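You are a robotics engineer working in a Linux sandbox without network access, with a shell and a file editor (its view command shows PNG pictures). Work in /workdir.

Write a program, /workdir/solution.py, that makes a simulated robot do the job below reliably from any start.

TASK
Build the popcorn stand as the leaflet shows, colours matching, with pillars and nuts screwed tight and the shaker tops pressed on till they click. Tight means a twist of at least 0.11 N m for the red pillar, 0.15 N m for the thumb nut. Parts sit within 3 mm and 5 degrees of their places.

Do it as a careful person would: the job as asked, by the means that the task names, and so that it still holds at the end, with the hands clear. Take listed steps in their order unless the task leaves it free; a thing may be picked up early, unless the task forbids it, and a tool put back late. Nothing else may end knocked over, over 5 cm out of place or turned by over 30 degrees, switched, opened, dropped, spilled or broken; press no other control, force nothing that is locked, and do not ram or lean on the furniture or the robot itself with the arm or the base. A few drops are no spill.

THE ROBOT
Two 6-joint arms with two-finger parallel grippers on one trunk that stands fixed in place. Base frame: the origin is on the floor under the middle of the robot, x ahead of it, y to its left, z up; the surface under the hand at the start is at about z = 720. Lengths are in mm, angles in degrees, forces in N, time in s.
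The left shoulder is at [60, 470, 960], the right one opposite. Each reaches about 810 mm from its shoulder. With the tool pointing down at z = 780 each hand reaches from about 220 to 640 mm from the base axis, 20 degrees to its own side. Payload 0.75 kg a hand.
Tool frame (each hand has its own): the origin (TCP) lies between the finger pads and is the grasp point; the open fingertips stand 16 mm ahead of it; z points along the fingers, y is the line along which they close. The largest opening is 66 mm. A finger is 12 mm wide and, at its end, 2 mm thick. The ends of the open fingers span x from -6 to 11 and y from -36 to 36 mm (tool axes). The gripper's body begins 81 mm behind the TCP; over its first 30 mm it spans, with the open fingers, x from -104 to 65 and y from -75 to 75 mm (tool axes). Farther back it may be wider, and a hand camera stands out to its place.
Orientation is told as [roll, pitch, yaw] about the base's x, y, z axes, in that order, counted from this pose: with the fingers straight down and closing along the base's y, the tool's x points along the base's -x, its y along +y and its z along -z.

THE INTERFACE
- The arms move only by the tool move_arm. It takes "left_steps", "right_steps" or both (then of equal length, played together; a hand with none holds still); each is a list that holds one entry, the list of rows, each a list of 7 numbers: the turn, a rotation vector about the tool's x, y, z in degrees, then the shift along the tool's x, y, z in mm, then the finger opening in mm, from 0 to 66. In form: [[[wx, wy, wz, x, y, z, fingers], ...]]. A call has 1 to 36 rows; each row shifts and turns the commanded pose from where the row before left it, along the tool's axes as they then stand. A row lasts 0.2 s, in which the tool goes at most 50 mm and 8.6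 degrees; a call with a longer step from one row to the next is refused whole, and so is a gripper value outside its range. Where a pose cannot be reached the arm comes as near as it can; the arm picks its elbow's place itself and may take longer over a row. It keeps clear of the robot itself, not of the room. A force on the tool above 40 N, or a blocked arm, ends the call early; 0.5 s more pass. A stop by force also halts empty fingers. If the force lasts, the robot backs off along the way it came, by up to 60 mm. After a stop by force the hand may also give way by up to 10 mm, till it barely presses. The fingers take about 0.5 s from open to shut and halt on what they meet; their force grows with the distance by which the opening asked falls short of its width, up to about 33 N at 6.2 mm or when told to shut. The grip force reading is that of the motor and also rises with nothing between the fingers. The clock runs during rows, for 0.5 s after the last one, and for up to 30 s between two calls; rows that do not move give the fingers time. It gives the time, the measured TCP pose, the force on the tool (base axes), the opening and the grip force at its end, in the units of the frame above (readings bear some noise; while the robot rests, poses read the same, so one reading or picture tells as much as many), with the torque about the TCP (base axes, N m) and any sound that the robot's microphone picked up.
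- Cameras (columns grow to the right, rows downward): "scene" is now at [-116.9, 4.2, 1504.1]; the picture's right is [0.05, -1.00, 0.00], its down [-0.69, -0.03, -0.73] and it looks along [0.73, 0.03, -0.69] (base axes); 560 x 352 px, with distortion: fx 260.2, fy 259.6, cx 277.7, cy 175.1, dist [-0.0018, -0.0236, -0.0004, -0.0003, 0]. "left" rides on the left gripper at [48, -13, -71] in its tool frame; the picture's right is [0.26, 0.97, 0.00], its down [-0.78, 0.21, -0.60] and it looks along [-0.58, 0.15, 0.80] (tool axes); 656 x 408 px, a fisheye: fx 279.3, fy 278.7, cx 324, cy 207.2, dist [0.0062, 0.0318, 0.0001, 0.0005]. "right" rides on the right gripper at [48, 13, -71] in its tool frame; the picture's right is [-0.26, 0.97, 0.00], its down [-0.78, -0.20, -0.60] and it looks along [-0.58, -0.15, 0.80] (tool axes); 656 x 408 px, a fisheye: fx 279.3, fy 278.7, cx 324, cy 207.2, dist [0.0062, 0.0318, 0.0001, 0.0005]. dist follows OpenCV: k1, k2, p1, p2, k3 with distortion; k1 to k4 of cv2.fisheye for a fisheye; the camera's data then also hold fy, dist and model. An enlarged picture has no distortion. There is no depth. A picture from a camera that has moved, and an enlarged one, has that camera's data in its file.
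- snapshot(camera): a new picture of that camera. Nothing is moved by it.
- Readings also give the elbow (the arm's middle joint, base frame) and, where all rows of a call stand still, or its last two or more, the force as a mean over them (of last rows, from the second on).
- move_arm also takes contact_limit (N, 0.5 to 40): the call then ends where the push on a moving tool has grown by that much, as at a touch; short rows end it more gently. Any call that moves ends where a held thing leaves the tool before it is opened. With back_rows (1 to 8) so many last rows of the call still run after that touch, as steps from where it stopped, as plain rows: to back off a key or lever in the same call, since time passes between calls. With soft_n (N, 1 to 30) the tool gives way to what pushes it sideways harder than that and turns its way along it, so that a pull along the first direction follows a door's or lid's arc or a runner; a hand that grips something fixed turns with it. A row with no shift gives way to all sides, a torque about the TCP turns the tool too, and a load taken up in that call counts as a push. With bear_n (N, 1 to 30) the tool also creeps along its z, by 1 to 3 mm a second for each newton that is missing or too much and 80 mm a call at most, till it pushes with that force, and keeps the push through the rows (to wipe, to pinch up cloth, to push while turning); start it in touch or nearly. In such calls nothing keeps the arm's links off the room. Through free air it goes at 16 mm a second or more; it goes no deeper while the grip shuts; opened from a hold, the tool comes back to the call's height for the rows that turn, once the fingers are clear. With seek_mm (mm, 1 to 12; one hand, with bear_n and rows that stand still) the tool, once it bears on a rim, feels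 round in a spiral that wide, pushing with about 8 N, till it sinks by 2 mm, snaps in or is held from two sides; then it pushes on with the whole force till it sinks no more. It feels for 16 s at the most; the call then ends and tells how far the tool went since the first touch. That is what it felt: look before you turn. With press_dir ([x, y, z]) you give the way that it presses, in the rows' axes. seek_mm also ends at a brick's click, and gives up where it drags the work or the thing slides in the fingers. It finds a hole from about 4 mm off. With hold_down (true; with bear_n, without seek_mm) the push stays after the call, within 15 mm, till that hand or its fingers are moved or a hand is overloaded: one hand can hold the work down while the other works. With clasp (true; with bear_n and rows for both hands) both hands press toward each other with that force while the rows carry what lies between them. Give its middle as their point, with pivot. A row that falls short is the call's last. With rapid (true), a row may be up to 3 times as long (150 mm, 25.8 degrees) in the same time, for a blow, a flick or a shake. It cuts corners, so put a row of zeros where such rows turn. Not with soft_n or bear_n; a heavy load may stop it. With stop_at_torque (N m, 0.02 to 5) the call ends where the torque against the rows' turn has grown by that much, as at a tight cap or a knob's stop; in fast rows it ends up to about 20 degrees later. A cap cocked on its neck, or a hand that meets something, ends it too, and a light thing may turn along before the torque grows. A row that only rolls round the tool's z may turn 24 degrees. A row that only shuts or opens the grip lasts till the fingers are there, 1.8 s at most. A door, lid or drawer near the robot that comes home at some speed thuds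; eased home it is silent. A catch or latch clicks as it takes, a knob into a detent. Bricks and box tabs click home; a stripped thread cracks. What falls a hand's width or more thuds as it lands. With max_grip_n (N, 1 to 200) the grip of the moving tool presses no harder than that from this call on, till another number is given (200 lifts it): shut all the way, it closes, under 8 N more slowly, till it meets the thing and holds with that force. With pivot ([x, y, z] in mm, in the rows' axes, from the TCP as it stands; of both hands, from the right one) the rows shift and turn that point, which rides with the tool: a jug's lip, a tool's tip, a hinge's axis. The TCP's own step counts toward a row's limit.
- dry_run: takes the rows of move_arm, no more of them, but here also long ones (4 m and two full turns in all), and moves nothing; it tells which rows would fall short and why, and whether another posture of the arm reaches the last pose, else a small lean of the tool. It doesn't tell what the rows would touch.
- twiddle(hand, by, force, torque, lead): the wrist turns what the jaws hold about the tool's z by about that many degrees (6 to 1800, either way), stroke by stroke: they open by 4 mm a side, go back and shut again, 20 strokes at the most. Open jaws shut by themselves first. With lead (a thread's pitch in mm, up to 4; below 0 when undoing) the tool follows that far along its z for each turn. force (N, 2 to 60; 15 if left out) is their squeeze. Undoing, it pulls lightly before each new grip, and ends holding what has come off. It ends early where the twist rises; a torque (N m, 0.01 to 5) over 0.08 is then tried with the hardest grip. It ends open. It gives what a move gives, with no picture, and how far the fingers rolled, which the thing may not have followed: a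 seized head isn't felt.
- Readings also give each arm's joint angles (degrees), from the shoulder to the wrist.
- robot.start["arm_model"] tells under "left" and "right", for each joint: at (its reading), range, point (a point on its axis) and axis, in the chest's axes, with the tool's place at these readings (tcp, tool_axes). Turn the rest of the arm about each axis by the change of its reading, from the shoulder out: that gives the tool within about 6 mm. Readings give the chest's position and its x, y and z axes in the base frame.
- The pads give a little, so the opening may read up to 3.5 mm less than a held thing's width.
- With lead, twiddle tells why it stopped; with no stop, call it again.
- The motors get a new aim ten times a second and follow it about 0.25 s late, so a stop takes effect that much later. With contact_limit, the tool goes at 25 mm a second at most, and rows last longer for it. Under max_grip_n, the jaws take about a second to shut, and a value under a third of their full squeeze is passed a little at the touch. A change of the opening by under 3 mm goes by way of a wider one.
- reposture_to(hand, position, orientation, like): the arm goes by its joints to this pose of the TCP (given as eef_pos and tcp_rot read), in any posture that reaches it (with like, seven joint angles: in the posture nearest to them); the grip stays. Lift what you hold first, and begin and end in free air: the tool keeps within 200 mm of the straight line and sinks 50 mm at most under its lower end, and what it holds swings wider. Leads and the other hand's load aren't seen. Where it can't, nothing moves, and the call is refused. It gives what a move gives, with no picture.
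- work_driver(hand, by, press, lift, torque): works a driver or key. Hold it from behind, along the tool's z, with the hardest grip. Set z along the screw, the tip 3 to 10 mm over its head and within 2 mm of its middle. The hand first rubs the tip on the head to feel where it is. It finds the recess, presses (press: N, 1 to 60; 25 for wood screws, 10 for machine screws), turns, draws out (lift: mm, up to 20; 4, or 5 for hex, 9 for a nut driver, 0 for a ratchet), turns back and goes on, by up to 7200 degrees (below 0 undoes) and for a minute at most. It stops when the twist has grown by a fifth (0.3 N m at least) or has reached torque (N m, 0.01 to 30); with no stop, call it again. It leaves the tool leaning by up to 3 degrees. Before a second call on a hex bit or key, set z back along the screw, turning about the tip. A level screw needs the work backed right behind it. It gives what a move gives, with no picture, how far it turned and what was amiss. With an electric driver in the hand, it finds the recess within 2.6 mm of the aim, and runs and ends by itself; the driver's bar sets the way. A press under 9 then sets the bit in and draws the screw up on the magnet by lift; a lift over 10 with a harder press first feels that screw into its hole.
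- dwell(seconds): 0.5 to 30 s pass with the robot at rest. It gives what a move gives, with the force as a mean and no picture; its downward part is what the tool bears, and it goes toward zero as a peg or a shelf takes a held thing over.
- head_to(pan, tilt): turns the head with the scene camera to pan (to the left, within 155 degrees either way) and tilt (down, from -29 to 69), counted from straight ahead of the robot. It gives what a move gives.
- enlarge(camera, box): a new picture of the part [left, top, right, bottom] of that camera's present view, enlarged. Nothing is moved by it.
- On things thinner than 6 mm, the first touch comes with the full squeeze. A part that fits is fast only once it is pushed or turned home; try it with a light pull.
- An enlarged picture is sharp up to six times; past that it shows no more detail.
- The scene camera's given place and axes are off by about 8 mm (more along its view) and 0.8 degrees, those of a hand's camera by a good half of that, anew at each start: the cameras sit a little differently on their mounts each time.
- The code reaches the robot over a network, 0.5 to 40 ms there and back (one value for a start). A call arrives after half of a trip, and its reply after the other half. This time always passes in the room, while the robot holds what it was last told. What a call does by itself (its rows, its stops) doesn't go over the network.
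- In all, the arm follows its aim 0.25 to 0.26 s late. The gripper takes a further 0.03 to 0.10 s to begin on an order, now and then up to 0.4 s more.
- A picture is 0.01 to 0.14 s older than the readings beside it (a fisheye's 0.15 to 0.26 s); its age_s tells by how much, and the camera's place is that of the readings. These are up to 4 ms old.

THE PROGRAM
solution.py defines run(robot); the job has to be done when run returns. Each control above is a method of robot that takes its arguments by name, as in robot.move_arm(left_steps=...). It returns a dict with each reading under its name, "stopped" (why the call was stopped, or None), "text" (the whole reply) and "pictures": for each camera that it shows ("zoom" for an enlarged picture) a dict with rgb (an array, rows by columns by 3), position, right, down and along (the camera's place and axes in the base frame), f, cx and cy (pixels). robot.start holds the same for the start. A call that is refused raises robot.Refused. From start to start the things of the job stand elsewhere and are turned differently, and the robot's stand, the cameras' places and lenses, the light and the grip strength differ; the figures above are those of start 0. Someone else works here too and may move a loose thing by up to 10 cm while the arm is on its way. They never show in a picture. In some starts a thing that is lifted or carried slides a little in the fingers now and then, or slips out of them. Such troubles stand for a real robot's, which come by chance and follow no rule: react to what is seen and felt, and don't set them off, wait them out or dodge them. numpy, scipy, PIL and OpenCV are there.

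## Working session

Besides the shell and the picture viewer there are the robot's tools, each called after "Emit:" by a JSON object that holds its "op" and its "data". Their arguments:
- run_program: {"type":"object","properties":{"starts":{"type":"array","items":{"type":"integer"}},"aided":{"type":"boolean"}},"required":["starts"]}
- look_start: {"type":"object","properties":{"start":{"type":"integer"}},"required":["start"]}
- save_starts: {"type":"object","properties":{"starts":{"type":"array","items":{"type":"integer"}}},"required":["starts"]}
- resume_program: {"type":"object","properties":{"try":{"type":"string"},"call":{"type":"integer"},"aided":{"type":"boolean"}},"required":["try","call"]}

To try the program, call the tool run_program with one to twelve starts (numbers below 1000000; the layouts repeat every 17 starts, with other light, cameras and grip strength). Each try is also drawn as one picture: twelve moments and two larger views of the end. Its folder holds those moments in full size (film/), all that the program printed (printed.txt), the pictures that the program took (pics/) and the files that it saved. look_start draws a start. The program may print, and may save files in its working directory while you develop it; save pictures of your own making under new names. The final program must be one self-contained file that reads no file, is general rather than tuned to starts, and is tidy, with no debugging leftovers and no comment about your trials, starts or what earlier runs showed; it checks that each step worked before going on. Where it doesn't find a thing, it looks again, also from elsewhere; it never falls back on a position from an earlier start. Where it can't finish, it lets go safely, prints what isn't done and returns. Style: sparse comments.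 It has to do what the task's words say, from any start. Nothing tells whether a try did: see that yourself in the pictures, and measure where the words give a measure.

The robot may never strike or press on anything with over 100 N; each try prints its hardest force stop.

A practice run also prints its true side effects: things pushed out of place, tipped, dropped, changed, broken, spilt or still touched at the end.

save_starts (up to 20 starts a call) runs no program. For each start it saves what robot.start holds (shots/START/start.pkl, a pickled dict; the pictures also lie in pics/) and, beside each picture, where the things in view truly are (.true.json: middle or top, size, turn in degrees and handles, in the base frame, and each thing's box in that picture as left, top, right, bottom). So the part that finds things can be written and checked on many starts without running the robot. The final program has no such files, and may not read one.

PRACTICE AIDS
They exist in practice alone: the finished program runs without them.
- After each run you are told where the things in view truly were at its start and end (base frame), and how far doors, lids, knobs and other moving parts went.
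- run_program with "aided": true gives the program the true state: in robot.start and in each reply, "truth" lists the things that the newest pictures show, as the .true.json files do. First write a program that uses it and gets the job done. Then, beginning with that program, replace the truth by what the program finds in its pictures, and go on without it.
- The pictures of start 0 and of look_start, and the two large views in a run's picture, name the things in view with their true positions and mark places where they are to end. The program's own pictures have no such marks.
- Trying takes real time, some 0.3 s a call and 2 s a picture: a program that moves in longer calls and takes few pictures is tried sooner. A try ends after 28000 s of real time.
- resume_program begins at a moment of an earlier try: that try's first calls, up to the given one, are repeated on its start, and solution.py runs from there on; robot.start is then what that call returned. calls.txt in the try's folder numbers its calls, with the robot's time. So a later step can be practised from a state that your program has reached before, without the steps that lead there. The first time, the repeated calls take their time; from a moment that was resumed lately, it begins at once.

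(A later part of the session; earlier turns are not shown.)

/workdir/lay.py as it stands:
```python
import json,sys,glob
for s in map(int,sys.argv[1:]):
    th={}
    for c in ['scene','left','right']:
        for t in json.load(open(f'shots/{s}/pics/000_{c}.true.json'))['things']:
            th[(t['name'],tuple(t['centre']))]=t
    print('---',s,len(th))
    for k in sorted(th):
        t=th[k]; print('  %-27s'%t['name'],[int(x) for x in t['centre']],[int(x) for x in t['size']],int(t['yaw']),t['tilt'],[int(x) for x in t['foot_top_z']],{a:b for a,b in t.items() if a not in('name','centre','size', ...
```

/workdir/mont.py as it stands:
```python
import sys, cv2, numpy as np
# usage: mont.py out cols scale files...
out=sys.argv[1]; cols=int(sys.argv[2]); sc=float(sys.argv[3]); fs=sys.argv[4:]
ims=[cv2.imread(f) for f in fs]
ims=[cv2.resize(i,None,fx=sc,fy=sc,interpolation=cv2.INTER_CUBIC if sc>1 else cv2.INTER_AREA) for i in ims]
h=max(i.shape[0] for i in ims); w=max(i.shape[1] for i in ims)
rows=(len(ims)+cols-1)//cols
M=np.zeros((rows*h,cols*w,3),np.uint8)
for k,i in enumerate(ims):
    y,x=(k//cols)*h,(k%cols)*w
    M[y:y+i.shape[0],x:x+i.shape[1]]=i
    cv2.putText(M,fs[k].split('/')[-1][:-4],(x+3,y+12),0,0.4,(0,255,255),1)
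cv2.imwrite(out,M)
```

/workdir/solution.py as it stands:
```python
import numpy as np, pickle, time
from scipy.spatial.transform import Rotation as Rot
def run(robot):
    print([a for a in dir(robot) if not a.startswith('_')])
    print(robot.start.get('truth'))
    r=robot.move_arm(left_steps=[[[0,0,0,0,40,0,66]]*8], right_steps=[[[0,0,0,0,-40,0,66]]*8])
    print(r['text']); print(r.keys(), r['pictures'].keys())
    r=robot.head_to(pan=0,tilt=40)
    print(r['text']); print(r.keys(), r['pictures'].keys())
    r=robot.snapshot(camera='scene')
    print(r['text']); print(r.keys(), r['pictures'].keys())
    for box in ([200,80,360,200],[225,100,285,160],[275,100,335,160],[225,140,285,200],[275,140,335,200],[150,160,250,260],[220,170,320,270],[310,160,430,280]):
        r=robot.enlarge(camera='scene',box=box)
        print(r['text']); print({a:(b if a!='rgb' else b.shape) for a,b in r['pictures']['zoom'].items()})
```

View /workdir/v/a.png

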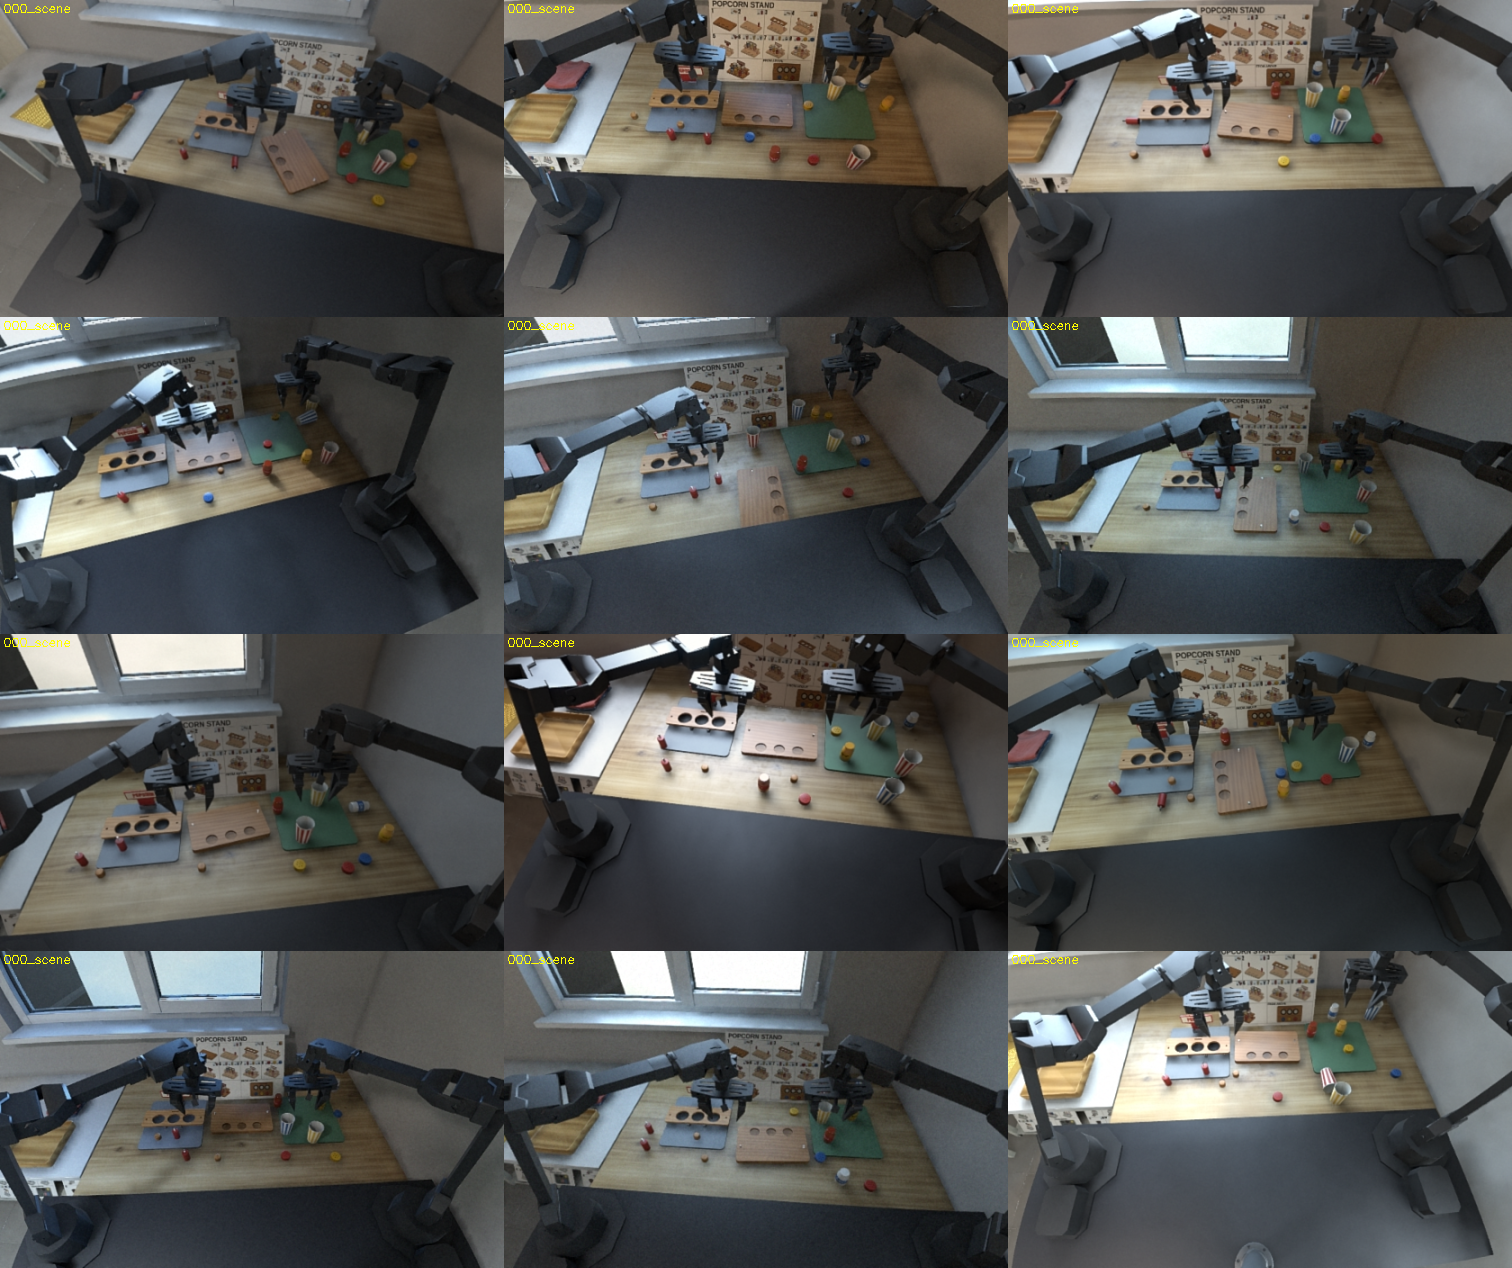

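Emit:
{"op": "save_starts", "data": {"starts": [17,18,19,20,22,34,35,39,1700,1705]}}

```text
shots/17: start.pkl, pics/000_scene.true.json, pics/000_right.true.json, pics/000_left.true.json
shots/18: start.pkl, pics/000_scene.true.json, pics/000_right.true.json, pics/000_left.true.json
shots/19: start.pkl, pics/000_scene.true.json, pics/000_right.true.json, pics/000_left.true.json
shots/20: start.pkl, pics/000_scene.true.json, pics/000_right.true.json, pics/000_left.true.json
shots/22: start.pkl, pics/000_scene.true.json, pics/000_right.true.json, pics/000_left.true.json
shots/34: start.pkl, pics/000_scene.true.json, pics/000_right.true.json, pics/000_left.true.json
shots/35: start.pkl, pics/000_scene.true.json, pics/000_right.true.json, pics/000_left.true.json
shots/39: start.pkl, pics/000_scene.true.json, pics/000_right.true.json, pics/000_left.true.json
shots/1700: start.pkl, pics/000_scene.true.json, pics/000_right.true.json, pics/000_left.true.json
shots/1705: start.pkl, pics/000_scene.true.json, pics/000_right.true.json, pics/000_left.true.json
```

```bash
cd /workdir; for p in "0 17" "0 1700" "1 18" "5 22" "5 1705" "3 20"; do set -- $p; echo "== $p"; diff <(python3 lay.py $1) <(python3 lay.py $2) | grep -v '^---\|^[0-9]' | head -6; done
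python3 - <<'E'
import pickle,numpy as np
np.set_printoptions(precision=3,suppress=True,linewidth=200)
for s in list(range(19))+[22,34]:
    d=pickle.load(open(f'shots/{s}/start.pkl','rb'))
    p=d['pictures']
    print(s,np.round(d['left_eef_pos']),np.round(d['right_eef_pos']),d['head pan, tilt'],p['scene']['rgb'].shape[:2],p['scene']['f'],p['scene']['dist'][:2],p['scene']['position'].round(),p['left']['rgb'].shape[:2],p['left']['f'],p['left']['model'])
from scipy.spatial.transform import Rotation as Rot
for s in (0,1,2,3,17):
  d=pickle.load(open(f'shots/{s}/start.pkl','rb'))
  for h in ('left','right'):
    p=d['pictures'][h]
    R=Rot.from_euler('xyz',d[h+'_tcp_rot'],degrees=True).as_matrix()@np.diag([-1,1,-1])
    print(s,h,R.T@(p['position']-d[h+'_eef_pos']),R.T@p['right'],R.T@p['along'],p['cx'],p['cy'],p['dist'])
E
```

```text
== 0 17
< --- 0 16
> --- 17 16
== 0 1700
< --- 0 16
> --- 1700 16
== 1 18
< --- 1 16
> --- 18 16
== 5 22
< --- 5 16
> --- 22 16
== 5 1705
< --- 5 16
> --- 1705 16
== 3 20
< --- 3 16
> --- 20 16
<   chilli shaker               [649, -84, 753] [38, 38, 66] 103 0 [720, 786] 
>   chilli shaker               [649, -84, 753] [38, 38, 66] 102 0 [720, 786] 
<   popcorn stand base          [509, -5, 736] [270, 165, 31] -97 0 [720, 751] 
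>   popcorn stand base          [509, -6, 736] [270, 165, 31] -97 0 [720, 751] 
0 [ 336.  106. 1042.] [ 352. -223. 1021.] [2.7, 43.4] (352, 560) 260.2 [-0.002 -0.024] [-117.    4. 1504.] (408, 656) 279.3 fisheye
1 [ 274.   93. 1055.] [ 323. -141. 1026.] [13.4, 53.9] (352, 560) 265.6 [-0.002 -0.024] [-130.   18. 1489.] (408, 656) 279.3 fisheye
2 [ 318.  155. 1043.] [ 361. -209. 1057.] [1.9, 59.3] (352, 560) 284.1 [-0.002 -0.024] [-134.    2. 1481.] (408, 656) 279.3 fisheye
3 [ 335.  112. 1002.] [ 355. -220. 1051.] [-1.8, 57.5] (352, 560) 292.8 [-0.002 -0.024] [-132.   -2. 1484.] (408, 656) 279.3 fisheye
4 [351.  24. 990.] [ 478. -338.  958.] [-15.3, 55.6] (352, 560) 252.8 [-0.002 -0.024] [-132.  -20. 1486.] (408, 656) 279.3 fisheye
5 [348.  54. 964.] [ 440. -380. 1063.] [-10.2, 53.1] (352, 560) 262.6 [-0.002 -0.024] [-128.  -14. 1490.] (408, 656) 279.3 fisheye
6 [ 277.   83. 1050.] [ 385. -242.  974.] [1.2, 46.7] (352, 560) 257.8 [-0.002 -0.024] [-120.    2. 1499.] (408, 656) 279.3 fisheye
7 [ 344.   80. 1038.] [ 357. -216. 1028.] [-6.1, 43.0] (352, 560) 307.8 [-0.002 -0.024] [-117.  -10. 1505.] (408, 656) 279.3 fisheye
8 [387. 155. 979.] [ 323. -142. 1056.] [7.5, 58.7] (352, 560) 298.2 [-0.002 -0.024] [-134.   10. 1482.] (408, 656) 279.3 fisheye
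9 [ 329.  128. 1029.] [ 381. -169.  975.] [-6.5, 56.1] (352, 560) 296.7 [-0.002 -0.024] [-131.   -9. 1486.] (408, 656) 279.3 fisheye
10 [ 331.  122. 1028.] [ 365. -202.  997.] [-3.3, 46.2] (352, 560) 252.0 [-0.002 -0.024] [-120.   -5. 1500.] (408, 656) 279.3 fisheye
11 [ 331.  122. 1055.] [ 420. -266. 1033.] [-8.4, 60.6] (352, 560) 256.7 [-0.002 -0.024] [-137.  -10. 1480.] (408, 656) 279.3 fisheye
12 [ 329.  128. 1013.] [ 317. -153. 1042.] [4.3, 45.5] (352, 560) 265.5 [-0.002 -0.024] [-119.    6. 1501.] (408, 656) 279.3 fisheye
13 [ 287.   23. 1053.] [ 433. -375.  965.] [-0.1, 47.2] (352, 560) 270.1 [-0.002 -0.024] [-120.   -0. 1498.] (408, 656) 279.3 fisheye
14 [349.  50. 996.] [ 456. -349.  995.] [-2.3, 48.9] (352, 560) 284.0 [-0.002 -0.024] [-122.   -3. 1496.] (408, 656) 279.3 fisheye
15 [ 346.   66. 1032.] [ 410. -326. 1056.] [-3.9, 61.7] (352, 560) 257.1 [-0.002 -0.024] [-138.   -5. 1478.] (408, 656) 279.3 fisheye
16 [ 347.   61. 1030.] [ 419. -316. 1027.] [2.2, 55.0] (352, 560) 293.3 [-0.002 -0.024] [-129.    3. 1487.] (408, 656) 279.3 fisheye
17 [ 339.   96. 1036.] [ 367. -196.  967.] [3.3, 53.8] (352, 560) 253.1 [-0.002 -0.024] [-128.    4. 1489.] (408, 656) 279.3 fisheye
18 [ 325.  138. 1013.] [ 372. -188.  998.] [6.2, 46.2] (352, 560) 297.3 [-0.002 -0.024] [-120.   10. 1500.] (408, 656) 279.3 fisheye
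22 [ 288.    5. 1034.] [ 333. -298. 1052.] [-10.2, 55.8] (352, 560) 295.6 [-0.002 -0.024] [-131.  -14. 1486.] (408, 656) 279.3 fisheye
34 [334. 112. 992.] [ 374. -183. 1011.] [-4.2, 46.7] (352, 560) 291.9 [-0.002 -0.024] [-120.   -6. 1499.] (408, 656) 279.3 fisheye
0 left [ 48.52  -11.805 -70.562] [0.255 0.967 0.002] [-0.577  0.151  0.803] 324.0 207.2 [0.006 0.032 0.    0.001]
0 right [ 47.497  12.294 -70.572] [-0.258  0.966  0.001] [-0.576 -0.155  0.803] 324.0 207.2 [0.006 0.032 0.    0.001]
1 left [ 48.539 -13.688 -70.261] [ 0.255  0.967 -0.001] [-0.577  0.153  0.802] 324.0 207.2 [0.006 0.032 0.    0.001]
1 right [ 48.241  13.911 -70.631] [-0.256  0.967  0.   ] [-0.576 -0.153  0.803] 324.0 207.2 [0.006 0.032 0.    0.001]
2 left [ 48.49  -13.847 -70.428] [0.255 0.967 0.001] [-0.577  0.151  0.802] 324.0 207.2 [0.006 0.032 0.    0.001]
2 right [ 48.466  14.052 -70.605] [-0.256  0.967  0.002] [-0.577 -0.155  0.802] 324.0 207.2 [0.006 0.032 0.    0.001]
3 left [ 47.594 -11.844 -70.515] [ 0.256  0.967 -0.001] [-0.576  0.154  0.803] 324.0 207.2 [0.006 0.032 0.    0.001]
3 right [ 47.319  11.543 -70.533] [-0.256  0.967 -0.002] [-0.577 -0.151  0.803] 324.0 207.2 [0.006 0.032 0.    0.001]
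17 left [ 48.512 -13.308 -70.38 ] [ 0.255  0.967 -0.001] [-0.576  0.152  0.803] 324.0 207.2 [0.006 0.032 0.    0.001]
17 right [ 47.706  13.655 -69.844] [-0.256  0.967 -0.001] [-0.576 -0.151  0.803] 324.0 207.2 [0.006 0.032 0.    0.001]
```

```bash
cd /workdir; mkdir -p src; cat > src/base0.py <<'E'
import numpy as np, pickle, time, cv2
from scipy.spatial.transform import Rotation as Rot
R0=np.diag([-1.,1,-1])
def rpy(r,p,y): return Rot.from_euler('xyz',[r,p,y],degrees=True).as_matrix()@R0
LOG=open('log.txt','w')
def log(*a): print(*a,file=LOG,flush=True)
np.set_printoptions(precision=1,suppress=True,linewidth=200)
class Arm:
    def __init__(s,robot,side):
        s.robot=robot; s.side=side; s.take(robot.start); s.cp=s.p.copy(); s.cR=s.R.copy(); s.g=66
    def take(s,r):
        s.r=r; s.p=np.array(r[s.side+'_eef_pos']); s.R=rpy(*r[s.side+'_tcp_rot']); s.q=np.array(r[s.side+'_joint angles'])
        s.F=np.array(r[s.side+'_wrist_force']); s.w=r[s.side+'_gripper_width']
    def rows(s,p,R,g=None,v=40,w=7,n=None,still=0):
        if g is not None: s.g=g
        p=np.array(p,float)
        rv=Rot.from_matrix(s.cR.T@R).as_rotvec(degrees=True)
        n=n or max(1,int(np.ceil(max(np.linalg.norm(p-s.cp)/v,np.linalg.norm(rv)/w))))
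        rows=[];Rc=s.cR
        for i in range(n):
            rows.append([*(rv/n),*(Rc.T@(p-s.cp)/n),s.g]); Rc=Rc@Rot.from_rotvec(rv/n,degrees=True).as_matrix()
        rows+=[[0]*6+[s.g]]*still
        s.cp=p; s.cR=R
        return [[float(x) for x in r] for r in rows]
    def go(s,p,R=None,g=None,v=40,w=7,n=None,still=0,**kw):
        rows=s.rows(p,s.cR if R is None else R,g,v,w,n,still)
        for i in range(0,len(rows),36):
            r=s.robot.move_arm(**{s.side+'_steps':[rows[i:i+36]]},**kw); s.take(r)
            if r['stopped']: break
        log(s.side,'t',r['t'],'cmd',s.cp,'err',s.p-s.cp,'rot',Rot.from_matrix(s.R@s.cR.T).as_rotvec(degrees=True),'F',s.F,'w',s.w,r['stopped'] or '')
        return r
def proj(c,P):
    d=np.atleast_2d(P)-c['position']; x=d@c['right'];y=d@c['down'];z=d@c['along']
    return np.c_[c['f']*x/z+c['cx'],c['f']*y/z+c['cy']]
E
cat src/base0.py - > solution.py <<'E'
def run(robot):
    L=Arm(robot,'left');R=Arm(robot,'right')
    t0=time.time()
    r=robot.move_arm(left_steps=[L.rows([250,430,1080],R0,n=12)],right_steps=[R.rows([250,-430,1080],R0,n=12)])
    log(r['text'],time.time()-t0)
    robot.head_to(pan=0,tilt=45)
    c=robot.snapshot(camera='scene')['pictures']['scene']
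    pics=[c]
    for P,half in [((620,330,740),.3),((620,-20,740),.3),((650,-390,740),.3),((370,330,740),.33),((370,-20,740),.33),((370,-390,740),.33),((740,-110,830),.24)]:
        u,v=proj(c,P)[0]; h=half*c['f']
        r=robot.enlarge(camera='scene',box=[int(u-h),int(v-h*.625),int(u+h),int(v+h*.625)])
        pics.append(r['pictures']['zoom']); log(time.time()-t0)
    pickle.dump(pics,open('survey.pkl','wb'))
E
```

```text
(no output)
```

Emit:
{"op": "run_program", "data": {"starts": [1,2,3,4,5,7,8,15,17], "aided": true}}

```text
start 1: the program ran to its end; ended at 5 s after 10 calls; force stops 0; side effects: none; picture: runs/005_start1/film.png
truly, at the start (base frame, mm): popcorn stand base middle [439.0, -8.0, 736.0], turned -145.0 degrees; tub rack middle [558.0, 295.0, 749.0], turned -90.0 degrees; popcorn sign middle [658.0, 295.0, 775.0], turned -90.0 degrees; blue striped popcorn tub middle [673.0, -264.0, 772.0], turned 14.0 degrees; salt shaker middle [796.0, -381.0, 753.0], turned -94.0 degrees; yellow striped popcorn tub middle [592.0, -271.0, 772.0], turned 1.0 degrees; cheese shaker middle [500.0, -421.0, 762.0], turned -88.0 degrees; red striped popcorn tub middle [462.0, -323.0, 772.0], turned 178.0 degrees; chilli shaker middle [504.0, -195.0, 762.0], turned -59.0 degrees; red pillar middle [360.0, 204.0, 732.0], turned 104.0 degrees; thumb nut middle [461.0, 394.0, 739.0], turned 133.0 degrees; red pillar middle [357.0, 408.0, 751.0], turned -155.0 degrees; thumb nut middle [424.0, 455.0, 730.0], turned 57.0 degrees; blue shaker top middle [630.0, -475.0, 728.0], turned 58.0 degrees; yellow shaker top middle [330.0, -317.0, 728.0], turned 119.0 degrees; red shaker top middle [398.0, -227.0, 734.0], turned -81.0 degrees
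truly, at the end (base frame, mm): popcorn stand base middle [439.0, -8.0, 736.0], turned -145.0 degrees; tub rack middle [558.0, 295.0, 749.0], turned -90.0 degrees; popcorn sign middle [658.0, 295.0, 775.0], turned -90.0 degrees; blue striped popcorn tub middle [673.0, -264.0, 772.0], turned 14.0 degrees; salt shaker middle [796.0, -381.0, 753.0], turned -94.0 degrees; yellow striped popcorn tub middle [592.0, -271.0, 772.0], turned 1.0 degrees; cheese shaker middle [500.0, -421.0, 762.0], turned -88.0 degrees; red striped popcorn tub middle [462.0, -323.0, 772.0], turned 178.0 degrees; chilli shaker middle [504.0, -195.0, 762.0], turned -59.0 degrees; red pillar middle [360.0, 204.0, 732.0], turned 104.0 degrees; thumb nut middle [461.0, 394.0, 739.0], turned 133.0 degrees; red pillar middle [357.0, 408.0, 751.0], turned -155.0 degrees; thumb nut middle [424.0, 455.0, 730.0], turned 57.0 degrees; blue shaker top middle [630.0, -475.0, 728.0], turned 58.0 degrees; yellow shaker top middle [330.0, -317.0, 728.0], turned 119.0 degrees; red shaker top middle [398.0, -227.0, 734.0], turned -81.0 degrees

start 2: the program ran to its end; ended at 5 s after 10 calls; force stops 0; side effects: none; picture: runs/005_start2/film.png
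truly, at the start (base frame, mm): popcorn stand base middle [531.0, 8.0, 736.0], turned -91.0 degrees; tub rack middle [558.0, 295.0, 749.0], turned -90.0 degrees; popcorn sign middle [658.0, 295.0, 775.0], turned -90.0 degrees; blue striped popcorn tub middle [723.0, -286.0, 763.0], turned -23.0 degrees; salt shaker middle [669.0, -422.0, 762.0], turned -82.0 degrees; yellow striped popcorn tub middle [615.0, -294.0, 772.0], turned -12.0 degrees; cheese shaker middle [564.0, -493.0, 753.0], turned 172.0 degrees; red striped popcorn tub middle [304.0, -330.0, 763.0], turned -135.0 degrees; chilli shaker middle [314.0, -58.0, 753.0], turned 57.0 degrees; red pillar middle [387.0, 314.0, 751.0], turned 28.0 degrees; thumb nut middle [436.0, 291.0, 739.0], turned -100.0 degrees; red pillar middle [376.0, 182.0, 751.0], turned -166.0 degrees; thumb nut middle [479.0, 481.0, 730.0], turned -145.0 degrees; blue shaker top middle [399.0, 33.0, 728.0], turned 160.0 degrees; yellow shaker top middle [556.0, -191.0, 737.0], turned -133.0 degrees; red shaker top middle [313.0, -194.0, 728.0], turned -95.0 degrees
truly, at the end (base frame, mm): popcorn stand base middle [531.0, 8.0, 736.0], turned -91.0 degrees; tub rack middle [558.0, 295.0, 749.0], turned -90.0 degrees; popcorn sign middle [658.0, 295.0, 775.0], turned -90.0 degrees; blue striped popcorn tub middle [723.0, -286.0, 763.0], turned -23.0 degrees; salt shaker middle [669.0, -422.0, 762.0], turned -82.0 degrees; yellow striped popcorn tub middle [615.0, -294.0, 772.0], turned -12.0 degrees; cheese shaker middle [564.0, -493.0, 753.0], turned 172.0 degrees; red striped popcorn tub middle [304.0, -330.0, 763.0], turned -135.0 degrees; chilli shaker middle [314.0, -58.0, 753.0], turned 57.0 degrees; red pillar middle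 [387.0, 314.0, 751.0], turned 28.0 degrees; thumb nut middle [436.0, 291.0, 739.0], turned -100.0 degrees; red pillar middle [376.0, 182.0, 751.0], turned -166.0 degrees; thumb nut middle [479.0, 481.0, 730.0], turned -145.0 degrees; blue shaker top middle [399.0, 33.0, 728.0], turned 160.0 degrees; yellow shaker top middle [556.0, -191.0, 737.0], turned -133.0 degrees; red shaker top middle [313.0, -194.0, 728.0], turned -95.0 degrees

start 3: the program ran to its end; ended at 4 s after 10 calls; force stops 0; side effects: none; picture: runs/005_start3/film.png
truly, at the start (base frame, mm): popcorn stand base middle [509.0, -5.0, 736.0], turned -97.0 degrees; tub rack middle [558.0, 295.0, 749.0], turned -90.0 degrees; popcorn sign middle [658.0, 295.0, 775.0], turned -90.0 degrees; blue striped popcorn tub middle [463.0, -295.0, 772.0], turned -126.0 degrees; salt shaker middle [770.0, -264.0, 753.0], turned -21.0 degrees; yellow striped popcorn tub middle [597.0, -220.0, 772.0], turned 23.0 degrees; cheese shaker middle [613.0, -344.0, 762.0], turned 126.0 degrees; red striped popcorn tub middle [732.0, -504.0, 763.0], turned -148.0 degrees; chilli shaker middle [649.0, -84.0, 753.0], turned 103.0 degrees; red pillar middle [517.0, 463.0, 733.0], turned 178.0 degrees; thumb nut middle [368.0, 416.0, 730.0], turned -97.0 degrees; red pillar middle [371.0, 166.0, 751.0], turned 53.0 degrees; blue shaker top middle [420.0, -211.0, 737.0], turned -177.0 degrees; yellow shaker top middle [332.0, -95.0, 728.0], turned -14.0 degrees; red shaker top middle [420.0, -433.0, 734.0], turned -44.0 degrees; green parts board middle [550.0, -305.0, 724.0], turned -90.0 degrees
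truly, at the end (base frame, mm): popcorn stand base middle [509.0, -5.0, 736.0], turned -97.0 degrees; tub rack middle [558.0, 295.0, 749.0], turned -90.0 degrees; popcorn sign middle [658.0, 295.0, 775.0], turned -90.0 degrees; blue striped popcorn tub middle [463.0, -295.0, 772.0], turned -126.0 degrees; salt shaker middle [770.0, -264.0, 753.0], turned -21.0 degrees; yellow striped popcorn tub middle [597.0, -220.0, 772.0], turned 23.0 degrees; cheese shaker middle [613.0, -344.0, 762.0], turned 126.0 degrees; red striped popcorn tub middle [732.0, -504.0, 763.0], turned -148.0 degrees; chilli shaker middle [649.0, -84.0, 753.0], turned 103.0 degrees; red pillar middle [517.0, 463.0, 733.0], turned 178.0 degrees; thumb nut middle [368.0, 416.0, 730.0], turned -97.0 degrees; red pillar middle [371.0, 166.0, 751.0], turned 53.0 degrees; blue shaker top middle [420.0, -211.0, 737.0], turned -177.0 degrees; yellow shaker top middle [332.0, -95.0, 728.0], turned -14.0 degrees; red shaker top middle [420.0, -433.0, 734.0], turned -44.0 degrees

start 4: the program ran to its end; ended at 4 s after 10 calls; force stops 0; side effects: none; picture: runs/005_start4/film.png
truly, at the start (base frame, mm): popcorn stand base middle [530.0, -5.0, 736.0], turned -90.0 degrees; tub rack middle [558.0, 295.0, 749.0], turned -90.0 degrees; popcorn sign middle [658.0, 295.0, 775.0], turned -90.0 degrees; blue striped popcorn tub middle [598.0, -489.0, 744.0], turned 5.0 degrees; salt shaker middle [651.0, -59.0, 753.0], turned 98.0 degrees; yellow striped popcorn tub middle [654.0, -537.0, 763.0], turned 109.0 degrees; cheese shaker middle [375.0, -392.0, 753.0], turned 54.0 degrees; red striped popcorn tub middle [360.0, -480.0, 763.0], turned -18.0 degrees; chilli shaker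 middle [363.0, -221.0, 753.0], turned -107.0 degrees; red pillar middle [382.0, 330.0, 751.0], turned 141.0 degrees; thumb nut middle [730.0, 325.0, 730.0], turned 35.0 degrees; red pillar middle [726.0, 245.0, 751.0], turned -146.0 degrees; thumb nut middle [415.0, -41.0, 730.0], turned -147.0 degrees; blue shaker top middle [306.0, 28.0, 728.0], turned 61.0 degrees; yellow shaker top middle [654.0, -355.0, 737.0], turned 49.0 degrees; red shaker top middle [495.0, -265.0, 737.0], turned -41.0 degrees
truly, at the end (base frame, mm): popcorn stand base middle [530.0, -5.0, 736.0], turned -90.0 degrees; tub rack middle [558.0, 295.0, 749.0], turned -90.0 degrees; popcorn sign middle [658.0, 295.0, 775.0], turned -90.0 degrees; blue striped popcorn tub middle [598.0, -489.0, 744.0], turned 5.0 degrees; salt shaker middle [651.0, -59.0, 753.0], turned 98.0 degrees; yellow striped popcorn tub middle [654.0, -537.0, 763.0], turned 109.0 degrees; cheese shaker middle [375.0, -392.0, 753.0], turned 54.0 degrees; red striped popcorn tub middle [360.0, -480.0, 763.0], turned -18.0 degrees; chilli shaker middle [363.0, -221.0, 753.0], turned -107.0 degrees; red pillar middle [382.0, 330.0, 751.0], turned 141.0 degrees; red pillar middle [726.0, 245.0, 751.0], turned -146.0 degrees; thumb nut middle [415.0, -41.0, 730.0], turned -147.0 degrees; blue shaker top middle [306.0, 28.0, 728.0], turned 61.0 degrees; yellow shaker top middle [654.0, -355.0, 737.0], turned 49.0 degrees; red shaker top middle [495.0, -265.0, 737.0], turned -41.0 degrees

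start 5: the program ran to its end; ended at 4 s after 10 calls; force stops 0; side effects: none; picture: runs/005_start5/film.png
truly, at the start (base frame, mm): popcorn stand base middle [331.0, -117.0, 736.0], turned -4.0 degrees; tub rack middle [558.0, 195.0, 749.0], turned -90.0 degrees; popcorn sign middle [658.0, 195.0, 775.0], turned -90.0 degrees; blue striped popcorn tub middle [757.0, -377.0, 763.0], turned -59.0 degrees; salt shaker middle [538.0, -602.0, 739.0], turned 6.0 degrees; yellow striped popcorn tub middle [521.0, -462.0, 772.0], turned -170.0 degrees; cheese shaker middle [736.0, -461.0, 753.0], turned -102.0 degrees; red striped popcorn tub middle [614.0, -138.0, 763.0], turned 31.0 degrees; chilli shaker middle [435.0, -299.0, 762.0], turned -20.0 degrees; red pillar middle [390.0, 124.0, 751.0], turned 155.0 degrees; thumb nut middle [608.0, 33.0, 730.0], turned 5.0 degrees; red pillar middle [436.0, 30.0, 751.0], turned 176.0 degrees; thumb nut middle [363.0, 273.0, 730.0], turned -119.0 degrees; blue shaker top middle [420.0, -569.0, 728.0], turned 36.0 degrees; yellow shaker top middle [731.0, -530.0, 728.0], turned 122.0 degrees; red shaker top middle [294.0, -439.0, 728.0], turned 137.0 degrees
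truly, at the end (base frame, mm): popcorn stand base middle [331.0, -117.0, 736.0], turned -4.0 degrees; tub rack middle [558.0, 195.0, 749.0], turned -90.0 degrees; popcorn sign middle [658.0, 195.0, 775.0], turned -90.0 degrees; blue striped popcorn tub middle [757.0, -377.0, 763.0], turned -59.0 degrees; salt shaker middle [538.0, -602.0, 739.0], turned 6.0 degrees; yellow striped popcorn tub middle [521.0, -462.0, 772.0], turned -170.0 degrees; cheese shaker middle [736.0, -461.0, 753.0], turned -102.0 degrees; red striped popcorn tub middle [614.0, -138.0, 763.0], turned 31.0 degrees; chilli shaker middle [435.0, -299.0, 762.0], turned -20.0 degrees; red pillar middle [390.0, 124.0, 751.0], turned 155.0 degrees; thumb nut middle [608.0, 33.0, 730.0], turned 5.0 degrees; red pillar middle [436.0, 30.0, 751.0], turned 176.0 degrees; thumb nut middle [363.0, 273.0, 730.0], turned -119.0 degrees; blue shaker top middle [420.0, -569.0, 728.0], turned 36.0 degrees; yellow shaker top middle [731.0, -530.0, 728.0], turned 122.0 degrees; red shaker top middle [294.0, -439.0, 728.0], turned 137.0 degrees

start 7: the program ran to its end; ended at 4 s after 10 calls; force stops 0; side effects: none; picture: runs/005_start7/film.png
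truly, at the start (base frame, mm): popcorn stand base middle [537.0, 1.0, 736.0], turned -81.0 degrees; tub rack middle [558.0, 295.0, 749.0], turned -90.0 degrees; popcorn sign middle [658.0, 295.0, 775.0], turned -90.0 degrees; blue striped popcorn tub middle [786.0, -392.0, 763.0], turned 174.0 degrees; salt shaker middle [564.0, -495.0, 739.0], turned -178.0 degrees; yellow striped popcorn tub middle [611.0, -344.0, 772.0], turned -150.0 degrees; cheese shaker middle [420.0, -526.0, 753.0], turned -94.0 degrees; red striped popcorn tub middle [448.0, -248.0, 772.0], turned -129.0 degrees; chilli shaker middle [581.0, -187.0, 762.0], turned -128.0 degrees; red pillar middle [439.0, 468.0, 751.0], turned -133.0 degrees; thumb nut middle [376.0, 90.0, 730.0], turned 2.0 degrees; red pillar middle [478.0, 350.0, 760.0], turned -96.0 degrees; thumb nut middle [391.0, 402.0, 730.0], turned -136.0 degrees; blue shaker top middle [347.0, -428.0, 728.0], turned -11.0 degrees; yellow shaker top middle [349.0, -214.0, 728.0], turned 94.0 degrees; red shaker top middle [323.0, -362.0, 728.0], turned 173.0 degrees
truly, at the end (base frame, mm): popcorn stand base middle [537.0, 1.0, 736.0], turned -81.0 degrees; tub rack middle [558.0, 295.0, 749.0], turned -90.0 degrees; popcorn sign middle [658.0, 295.0, 775.0], turned -90.0 degrees; blue striped popcorn tub middle [786.0, -392.0, 763.0], turned 174.0 degrees; salt shaker middle [564.0, -495.0, 739.0], turned -178.0 degrees; yellow striped popcorn tub middle [611.0, -344.0, 772.0], turned -150.0 degrees; cheese shaker middle [420.0, -526.0, 753.0], turned -94.0 degrees; red striped popcorn tub middle [448.0, -248.0, 772.0], turned -129.0 degrees; chilli shaker middle [581.0, -187.0, 762.0], turned -128.0 degrees; red pillar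 middle [439.0, 468.0, 751.0], turned -133.0 degrees; thumb nut middle [376.0, 90.0, 730.0], turned 2.0 degrees; red pillar middle [478.0, 350.0, 760.0], turned -96.0 degrees; thumb nut middle [391.0, 402.0, 730.0], turned -136.0 degrees; blue shaker top middle [347.0, -428.0, 728.0], turned -11.0 degrees; yellow shaker top middle [349.0, -214.0, 728.0], turned 94.0 degrees; red shaker top middle [323.0, -362.0, 728.0], turned 173.0 degrees

start 8: the program ran to its end; ended at 4 s after 10 calls; force stops 0; side effects: none; picture: runs/005_start8/film.png
truly, at the start (base frame, mm): popcorn stand base middle [538.0, 1.0, 736.0], turned -90.0 degrees; tub rack middle [589.0, 304.0, 749.0], turned -92.0 degrees; popcorn sign middle [690.0, 301.0, 775.0], turned -92.0 degrees; blue striped popcorn tub middle [332.0, -351.0, 763.0], turned -106.0 degrees; salt shaker middle [671.0, -478.0, 753.0], turned -131.0 degrees; yellow striped popcorn tub middle [595.0, -339.0, 772.0], turned 16.0 degrees; cheese shaker middle [483.0, -231.0, 762.0], turned 42.0 degrees; red striped popcorn tub middle [446.0, -419.0, 772.0], turned -105.0 degrees; chilli shaker middle [327.0, 39.0, 753.0], turned 22.0 degrees; red pillar middle [456.0, 421.0, 760.0], turned -119.0 degrees; thumb nut middle [376.0, 249.0, 730.0], turned 2.0 degrees; red pillar middle [363.0, 379.0, 751.0], turned -36.0 degrees; thumb nut middle [371.0, -59.0, 730.0], turned -167.0 degrees; yellow shaker top middle [598.0, -203.0, 737.0], turned 37.0 degrees; red shaker top middle [297.0, -98.0, 728.0], turned -35.0 degrees; grey parts board middle [581.0, 305.0, 733.0], turned -92.0 degrees
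truly, at the end (base frame, mm): popcorn stand base middle [538.0, 1.0, 736.0], turned -90.0 degrees; tub rack middle [589.0, 304.0, 749.0], turned -92.0 degrees; popcorn sign middle [690.0, 301.0, 775.0], turned -92.0 degrees; blue striped popcorn tub middle [332.0, -351.0, 763.0], turned -106.0 degrees; salt shaker middle [671.0, -478.0, 753.0], turned -131.0 degrees; yellow striped popcorn tub middle [595.0, -339.0, 772.0], turned 16.0 degrees; cheese shaker middle [483.0, -231.0, 762.0], turned 42.0 degrees; red striped popcorn tub middle [446.0, -419.0, 772.0], turned -105.0 degrees; chilli shaker middle [327.0, 39.0, 753.0], turned 22.0 degrees; red pillar middle [456.0, 421.0, 760.0], turned -119.0 degrees; thumb nut middle [376.0, 249.0, 730.0], turned 2.0 degrees; red pillar middle [363.0, 379.0, 751.0], turned -36.0 degrees; thumb nut middle [371.0, -59.0, 730.0], turned -167.0 degrees; blue shaker top middle [675.0, -395.0, 737.0], turned -40.0 degrees; yellow shaker top middle [598.0, -203.0, 737.0], turned 37.0 degrees; red shaker top middle [297.0, -98.0, 728.0], turned -35.0 degrees

start 15: the program ran to its end; ended at 4 s after 10 calls; force stops 0; side effects: none; picture: runs/005_start15/film.png
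truly, at the start (base frame, mm): popcorn stand base middle [553.0, -88.0, 736.0], turned -92.0 degrees; tub rack middle [556.0, 200.0, 749.0], turned -90.0 degrees; popcorn sign middle [657.0, 200.0, 775.0], turned -90.0 degrees; blue striped popcorn tub middle [724.0, -584.0, 763.0], turned -104.0 degrees; salt shaker middle [734.0, -407.0, 753.0], turned -23.0 degrees; yellow striped popcorn tub middle [285.0, -332.0, 763.0], turned 44.0 degrees; cheese shaker middle [618.0, -412.0, 762.0], turned 52.0 degrees; red striped popcorn tub middle [365.0, -312.0, 745.0], turned -56.0 degrees; chilli shaker middle [614.0, -286.0, 762.0], turned -30.0 degrees; red pillar middle [393.0, 309.0, 751.0], turned 171.0 degrees; thumb nut middle [419.0, 45.0, 730.0], turned -70.0 degrees; red pillar middle [433.0, 162.0, 760.0], turned -98.0 degrees; thumb nut middle [375.0, 98.0, 730.0], turned 117.0 degrees; blue shaker top middle [393.0, -600.0, 728.0], turned 180.0 degrees; yellow shaker top middle [522.0, -432.0, 737.0], turned -78.0 degrees; red shaker top middle [307.0, -112.0, 728.0], turned 86.0 degrees
truly, at the end (base frame, mm): popcorn stand base middle [553.0, -88.0, 736.0], turned -92.0 degrees; tub rack middle [556.0, 200.0, 749.0], turned -90.0 degrees; popcorn sign middle [657.0, 200.0, 775.0], turned -90.0 degrees; blue striped popcorn tub middle [724.0, -584.0, 763.0], turned -104.0 degrees; salt shaker middle [734.0, -407.0, 753.0], turned -23.0 degrees; yellow striped popcorn tub middle [285.0, -332.0, 763.0], turned 44.0 degrees; cheese shaker middle [618.0, -412.0, 762.0], turned 52.0 degrees; red striped popcorn tub middle [365.0, -312.0, 745.0], turned -56.0 degrees; chilli shaker middle [614.0, -286.0, 762.0], turned -30.0 degrees; red pillar middle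 [393.0, 309.0, 751.0], turned 171.0 degrees; thumb nut middle [419.0, 45.0, 730.0], turned -70.0 degrees; red pillar middle [433.0, 162.0, 760.0], turned -98.0 degrees; thumb nut middle [375.0, 98.0, 730.0], turned 117.0 degrees; blue shaker top middle [393.0, -600.0, 728.0], turned 180.0 degrees; yellow shaker top middle [522.0, -432.0, 737.0], turned -78.0 degrees; red shaker top middle [307.0, -112.0, 728.0], turned 86.0 degrees

start 17: the program ran to its end; ended at 4 s after 10 calls; force stops 0; side effects: none; picture: runs/005_start17/film.png
truly, at the start (base frame, mm): popcorn stand base middle [538.0, 49.0, 736.0], turned 1.0 degrees; tub rack middle [558.0, 295.0, 749.0], turned -90.0 degrees; popcorn sign middle [658.0, 295.0, 775.0], turned -90.0 degrees; blue striped popcorn tub middle [726.0, -474.0, 744.0], turned -147.0 degrees; salt shaker middle [416.0, -237.0, 762.0], turned -173.0 degrees; yellow striped popcorn tub middle [655.0, -281.0, 772.0], turned 4.0 degrees; cheese shaker middle [477.0, -412.0, 762.0], turned 116.0 degrees; red striped popcorn tub middle [557.0, -227.0, 772.0], turned 54.0 degrees; chilli shaker middle [466.0, -326.0, 762.0], turned 165.0 degrees; red pillar middle [351.0, 369.0, 751.0], turned -157.0 degrees; thumb nut middle [369.0, -39.0, 730.0], turned 14.0 degrees; red pillar middle [383.0, 186.0, 751.0], turned -100.0 degrees; thumb nut middle [393.0, 311.0, 730.0], turned 114.0 degrees; blue shaker top middle [358.0, -339.0, 728.0], turned -114.0 degrees; yellow shaker top middle [311.0, -141.0, 728.0], turned -127.0 degrees; red shaker top middle [526.0, -303.0, 737.0], turned -15.0 degrees
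truly, at the end (base frame, mm): popcorn stand base middle [538.0, 49.0, 736.0], turned 1.0 degrees; tub rack middle [558.0, 295.0, 749.0], turned -90.0 degrees; popcorn sign middle [658.0, 295.0, 775.0], turned -90.0 degrees; blue striped popcorn tub middle [726.0, -474.0, 744.0], turned -147.0 degrees; salt shaker middle [416.0, -237.0, 762.0], turned -173.0 degrees; yellow striped popcorn tub middle [655.0, -281.0, 772.0], turned 4.0 degrees; cheese shaker middle [477.0, -412.0, 762.0], turned 116.0 degrees; red striped popcorn tub middle [557.0, -227.0, 772.0], turned 54.0 degrees; chilli shaker middle [466.0, -326.0, 762.0], turned 165.0 degrees; red pillar middle [351.0, 369.0, 751.0], turned -157.0 degrees; thumb nut middle [369.0, -39.0, 730.0], turned 14.0 degrees; red pillar middle [383.0, 186.0, 751.0], turned -100.0 degrees; thumb nut middle [393.0, 311.0, 730.0], turned 114.0 degrees; blue shaker top middle [358.0, -339.0, 728.0], turned -114.0 degrees; yellow shaker top middle [311.0, -141.0, 728.0], turned -127.0 degrees; red shaker top middle [526.0, -303.0, 737.0], turned -15.0 degrees
```

```bash
cd /workdir; ls runs; ls runs/004*; tail -8 runs/004*/log.txt
```

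```text
002_start1
003_start0
005_start1
005_start15
005_start17
005_start2
005_start3
005_start4
005_start5
005_start7
005_start8ls: cannot access 'runs/004*': No such file or directory
tail: cannot open 'runs/004*/log.txt' for reading: No such file or directory
```

```bash
cd /workdir; ls runs/005_start1 runs/005_start1/pics | tr '\n' ' '; tail -8 runs/005_start1/log.txt; python3 mont.py v/a.png 3 1 $(for s in 1 2 3 4 5 7 8 15 17; do echo runs/005_start$s/pics/010_zoom.png; done)
```

```text
runs/005_start1: calls.txt film film.png log.txt pics printed.txt solution.py survey.pkl  runs/005_start1/pics: 000_left.json 000_left.png 000_right.json 000_right.png 000_scene.json 000_scene.png 003_scene.json 003_scene.png 004_zoom.json 004_zoom.png 005_zoom.json 005_zoom.png 006_zoom.json 006_zoom.png 007_zoom.json 007_zoom.png 008_zoom.json 008_zoom.png 009_zoom.json 009_zoom.png 010_zoom.json 010_zoom.png head pan, tilt: [13.4, 53.9] 1.6382713317871094
4.114360332489014
4.686114311218262
5.276262283325195
5.855745553970337
6.340394496917725
6.938743829727173
7.49824333190918
```

View /workdir/v/a.png

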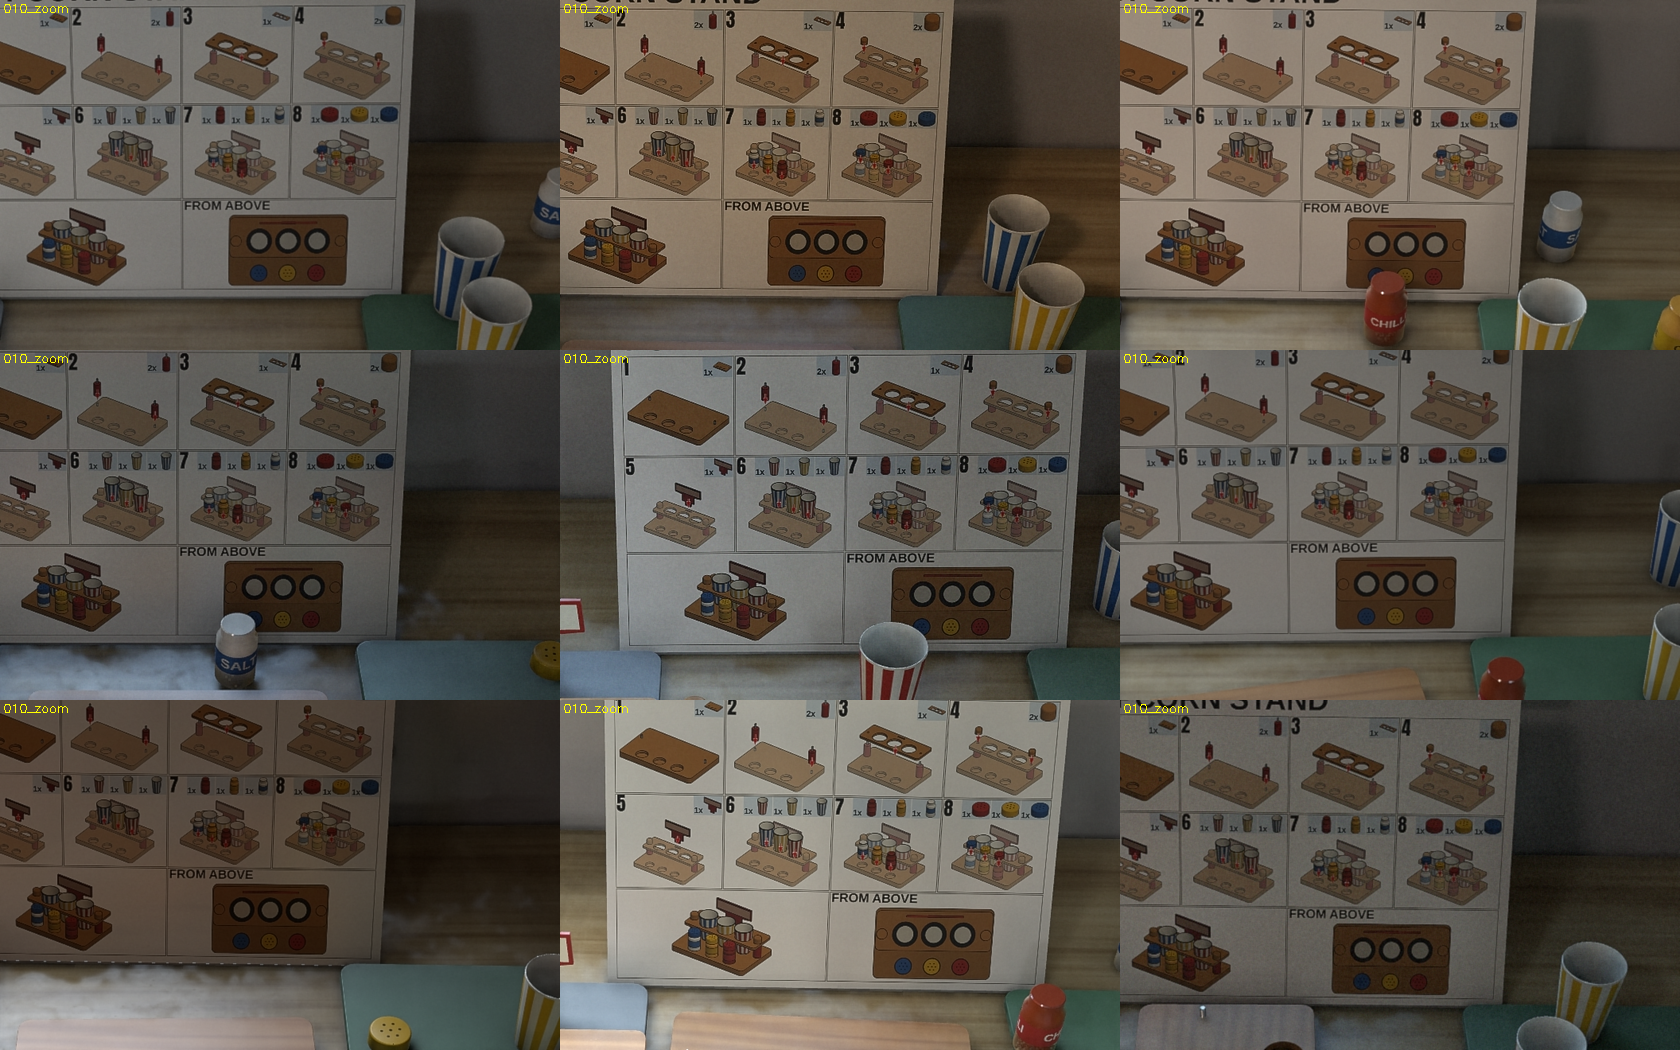

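```bash
cd /workdir; cat src/base0.py - > solution.py <<'E'
def run(robot):
    L=Arm(robot,'left');R=Arm(robot,'right')
    r=robot.move_arm(left_steps=[L.rows([250,430,1080],R0,n=12)],right_steps=[R.rows([250,-430,1080],R0,n=12)])
    robot.head_to(pan=0,tilt=45)
    data=[]
    rng=np.random.default_rng(0)
    for A,sg in((L,1),(R,-1)):
        poses=[((480,0,900),(0,0,0)),((480,0,850),(0,0,0)),((500,0,800),(0,0,0)),((500,0,860),(0,15,0)),((540,0,860),(0,30,0)),((400,0,860),(0,-15,0)),
          ((500,60*sg,860),(0,0,-45*sg)),((530,100*sg,860),(0,0,-90*sg)),((560,80*sg,880),(0,0,-135*sg)),((530,100*sg,860),(0,0,-90*sg)),((480,0,860),(0,0,0)),
          ((480,-60*sg,880),(0,0,45*sg)),((500,-100*sg,880),(0,0,90*sg)),((480,0,860),(0,0,0)),((380,60*sg,860),(0,0,0)),((450,-20*sg,860),(20*sg,0,0)),((450,60*sg,860),(-20*sg,0,0)),((450,0,960),(0,0,0)),((480,0,850),(0,0,0))]
        A.go((400,100*sg,1000))
        for p,e in poses:
            r=A.go(p,rpy(*e),still=2)
            c=robot.snapshot(camera=A.side)['pictures'][A.side]
            data.append((A.side,r,c))
        s=robot.snapshot(camera='scene')['pictures']['scene']
        u,v=proj(s,A.p+[0,0,50])[0]
        robot.enlarge(camera='scene',box=[int(u-64),int(v-40),int(u+64),int(v+40)])
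        for g in (40,25,0):
            r=A.go(A.cp,g=g,still=2)
            robot.snapshot(camera=A.side)
        r=robot.enlarge(camera=A.side,box=[224,100,424,225]); log(r['text'],{a:(b if a!='rgb' else b.shape) for a,b in r['pictures']['zoom'].items()})
        r=robot.enlarge(camera=A.side,box=[100,0,550,280]); log(r['text'],{a:(b if a!='rgb' else b.shape) for a,b in r['pictures']['zoom'].items()})
        r=robot.enlarge(camera=A.side,box=[450,0,550,100]); log(r['text'],{a:(b if a!='rgb' else b.shape) for a,b in r['pictures']['zoom'].items()})
        A.go((480,0,900),rpy(0,0,-90*sg),g=66)
        u,v=proj(s,A.p+[0,0,50])[0]
        robot.enlarge(camera='scene',box=[int(u-64),int(v-40),int(u+64),int(v+40)])
        A.go((400,100*sg,1000),R0,g=66);A.go([250,430*sg,1080])
    pickle.dump((robot.start['arm_model'],data),open('data.pkl','wb'))
E
```

```text
(no output)
```

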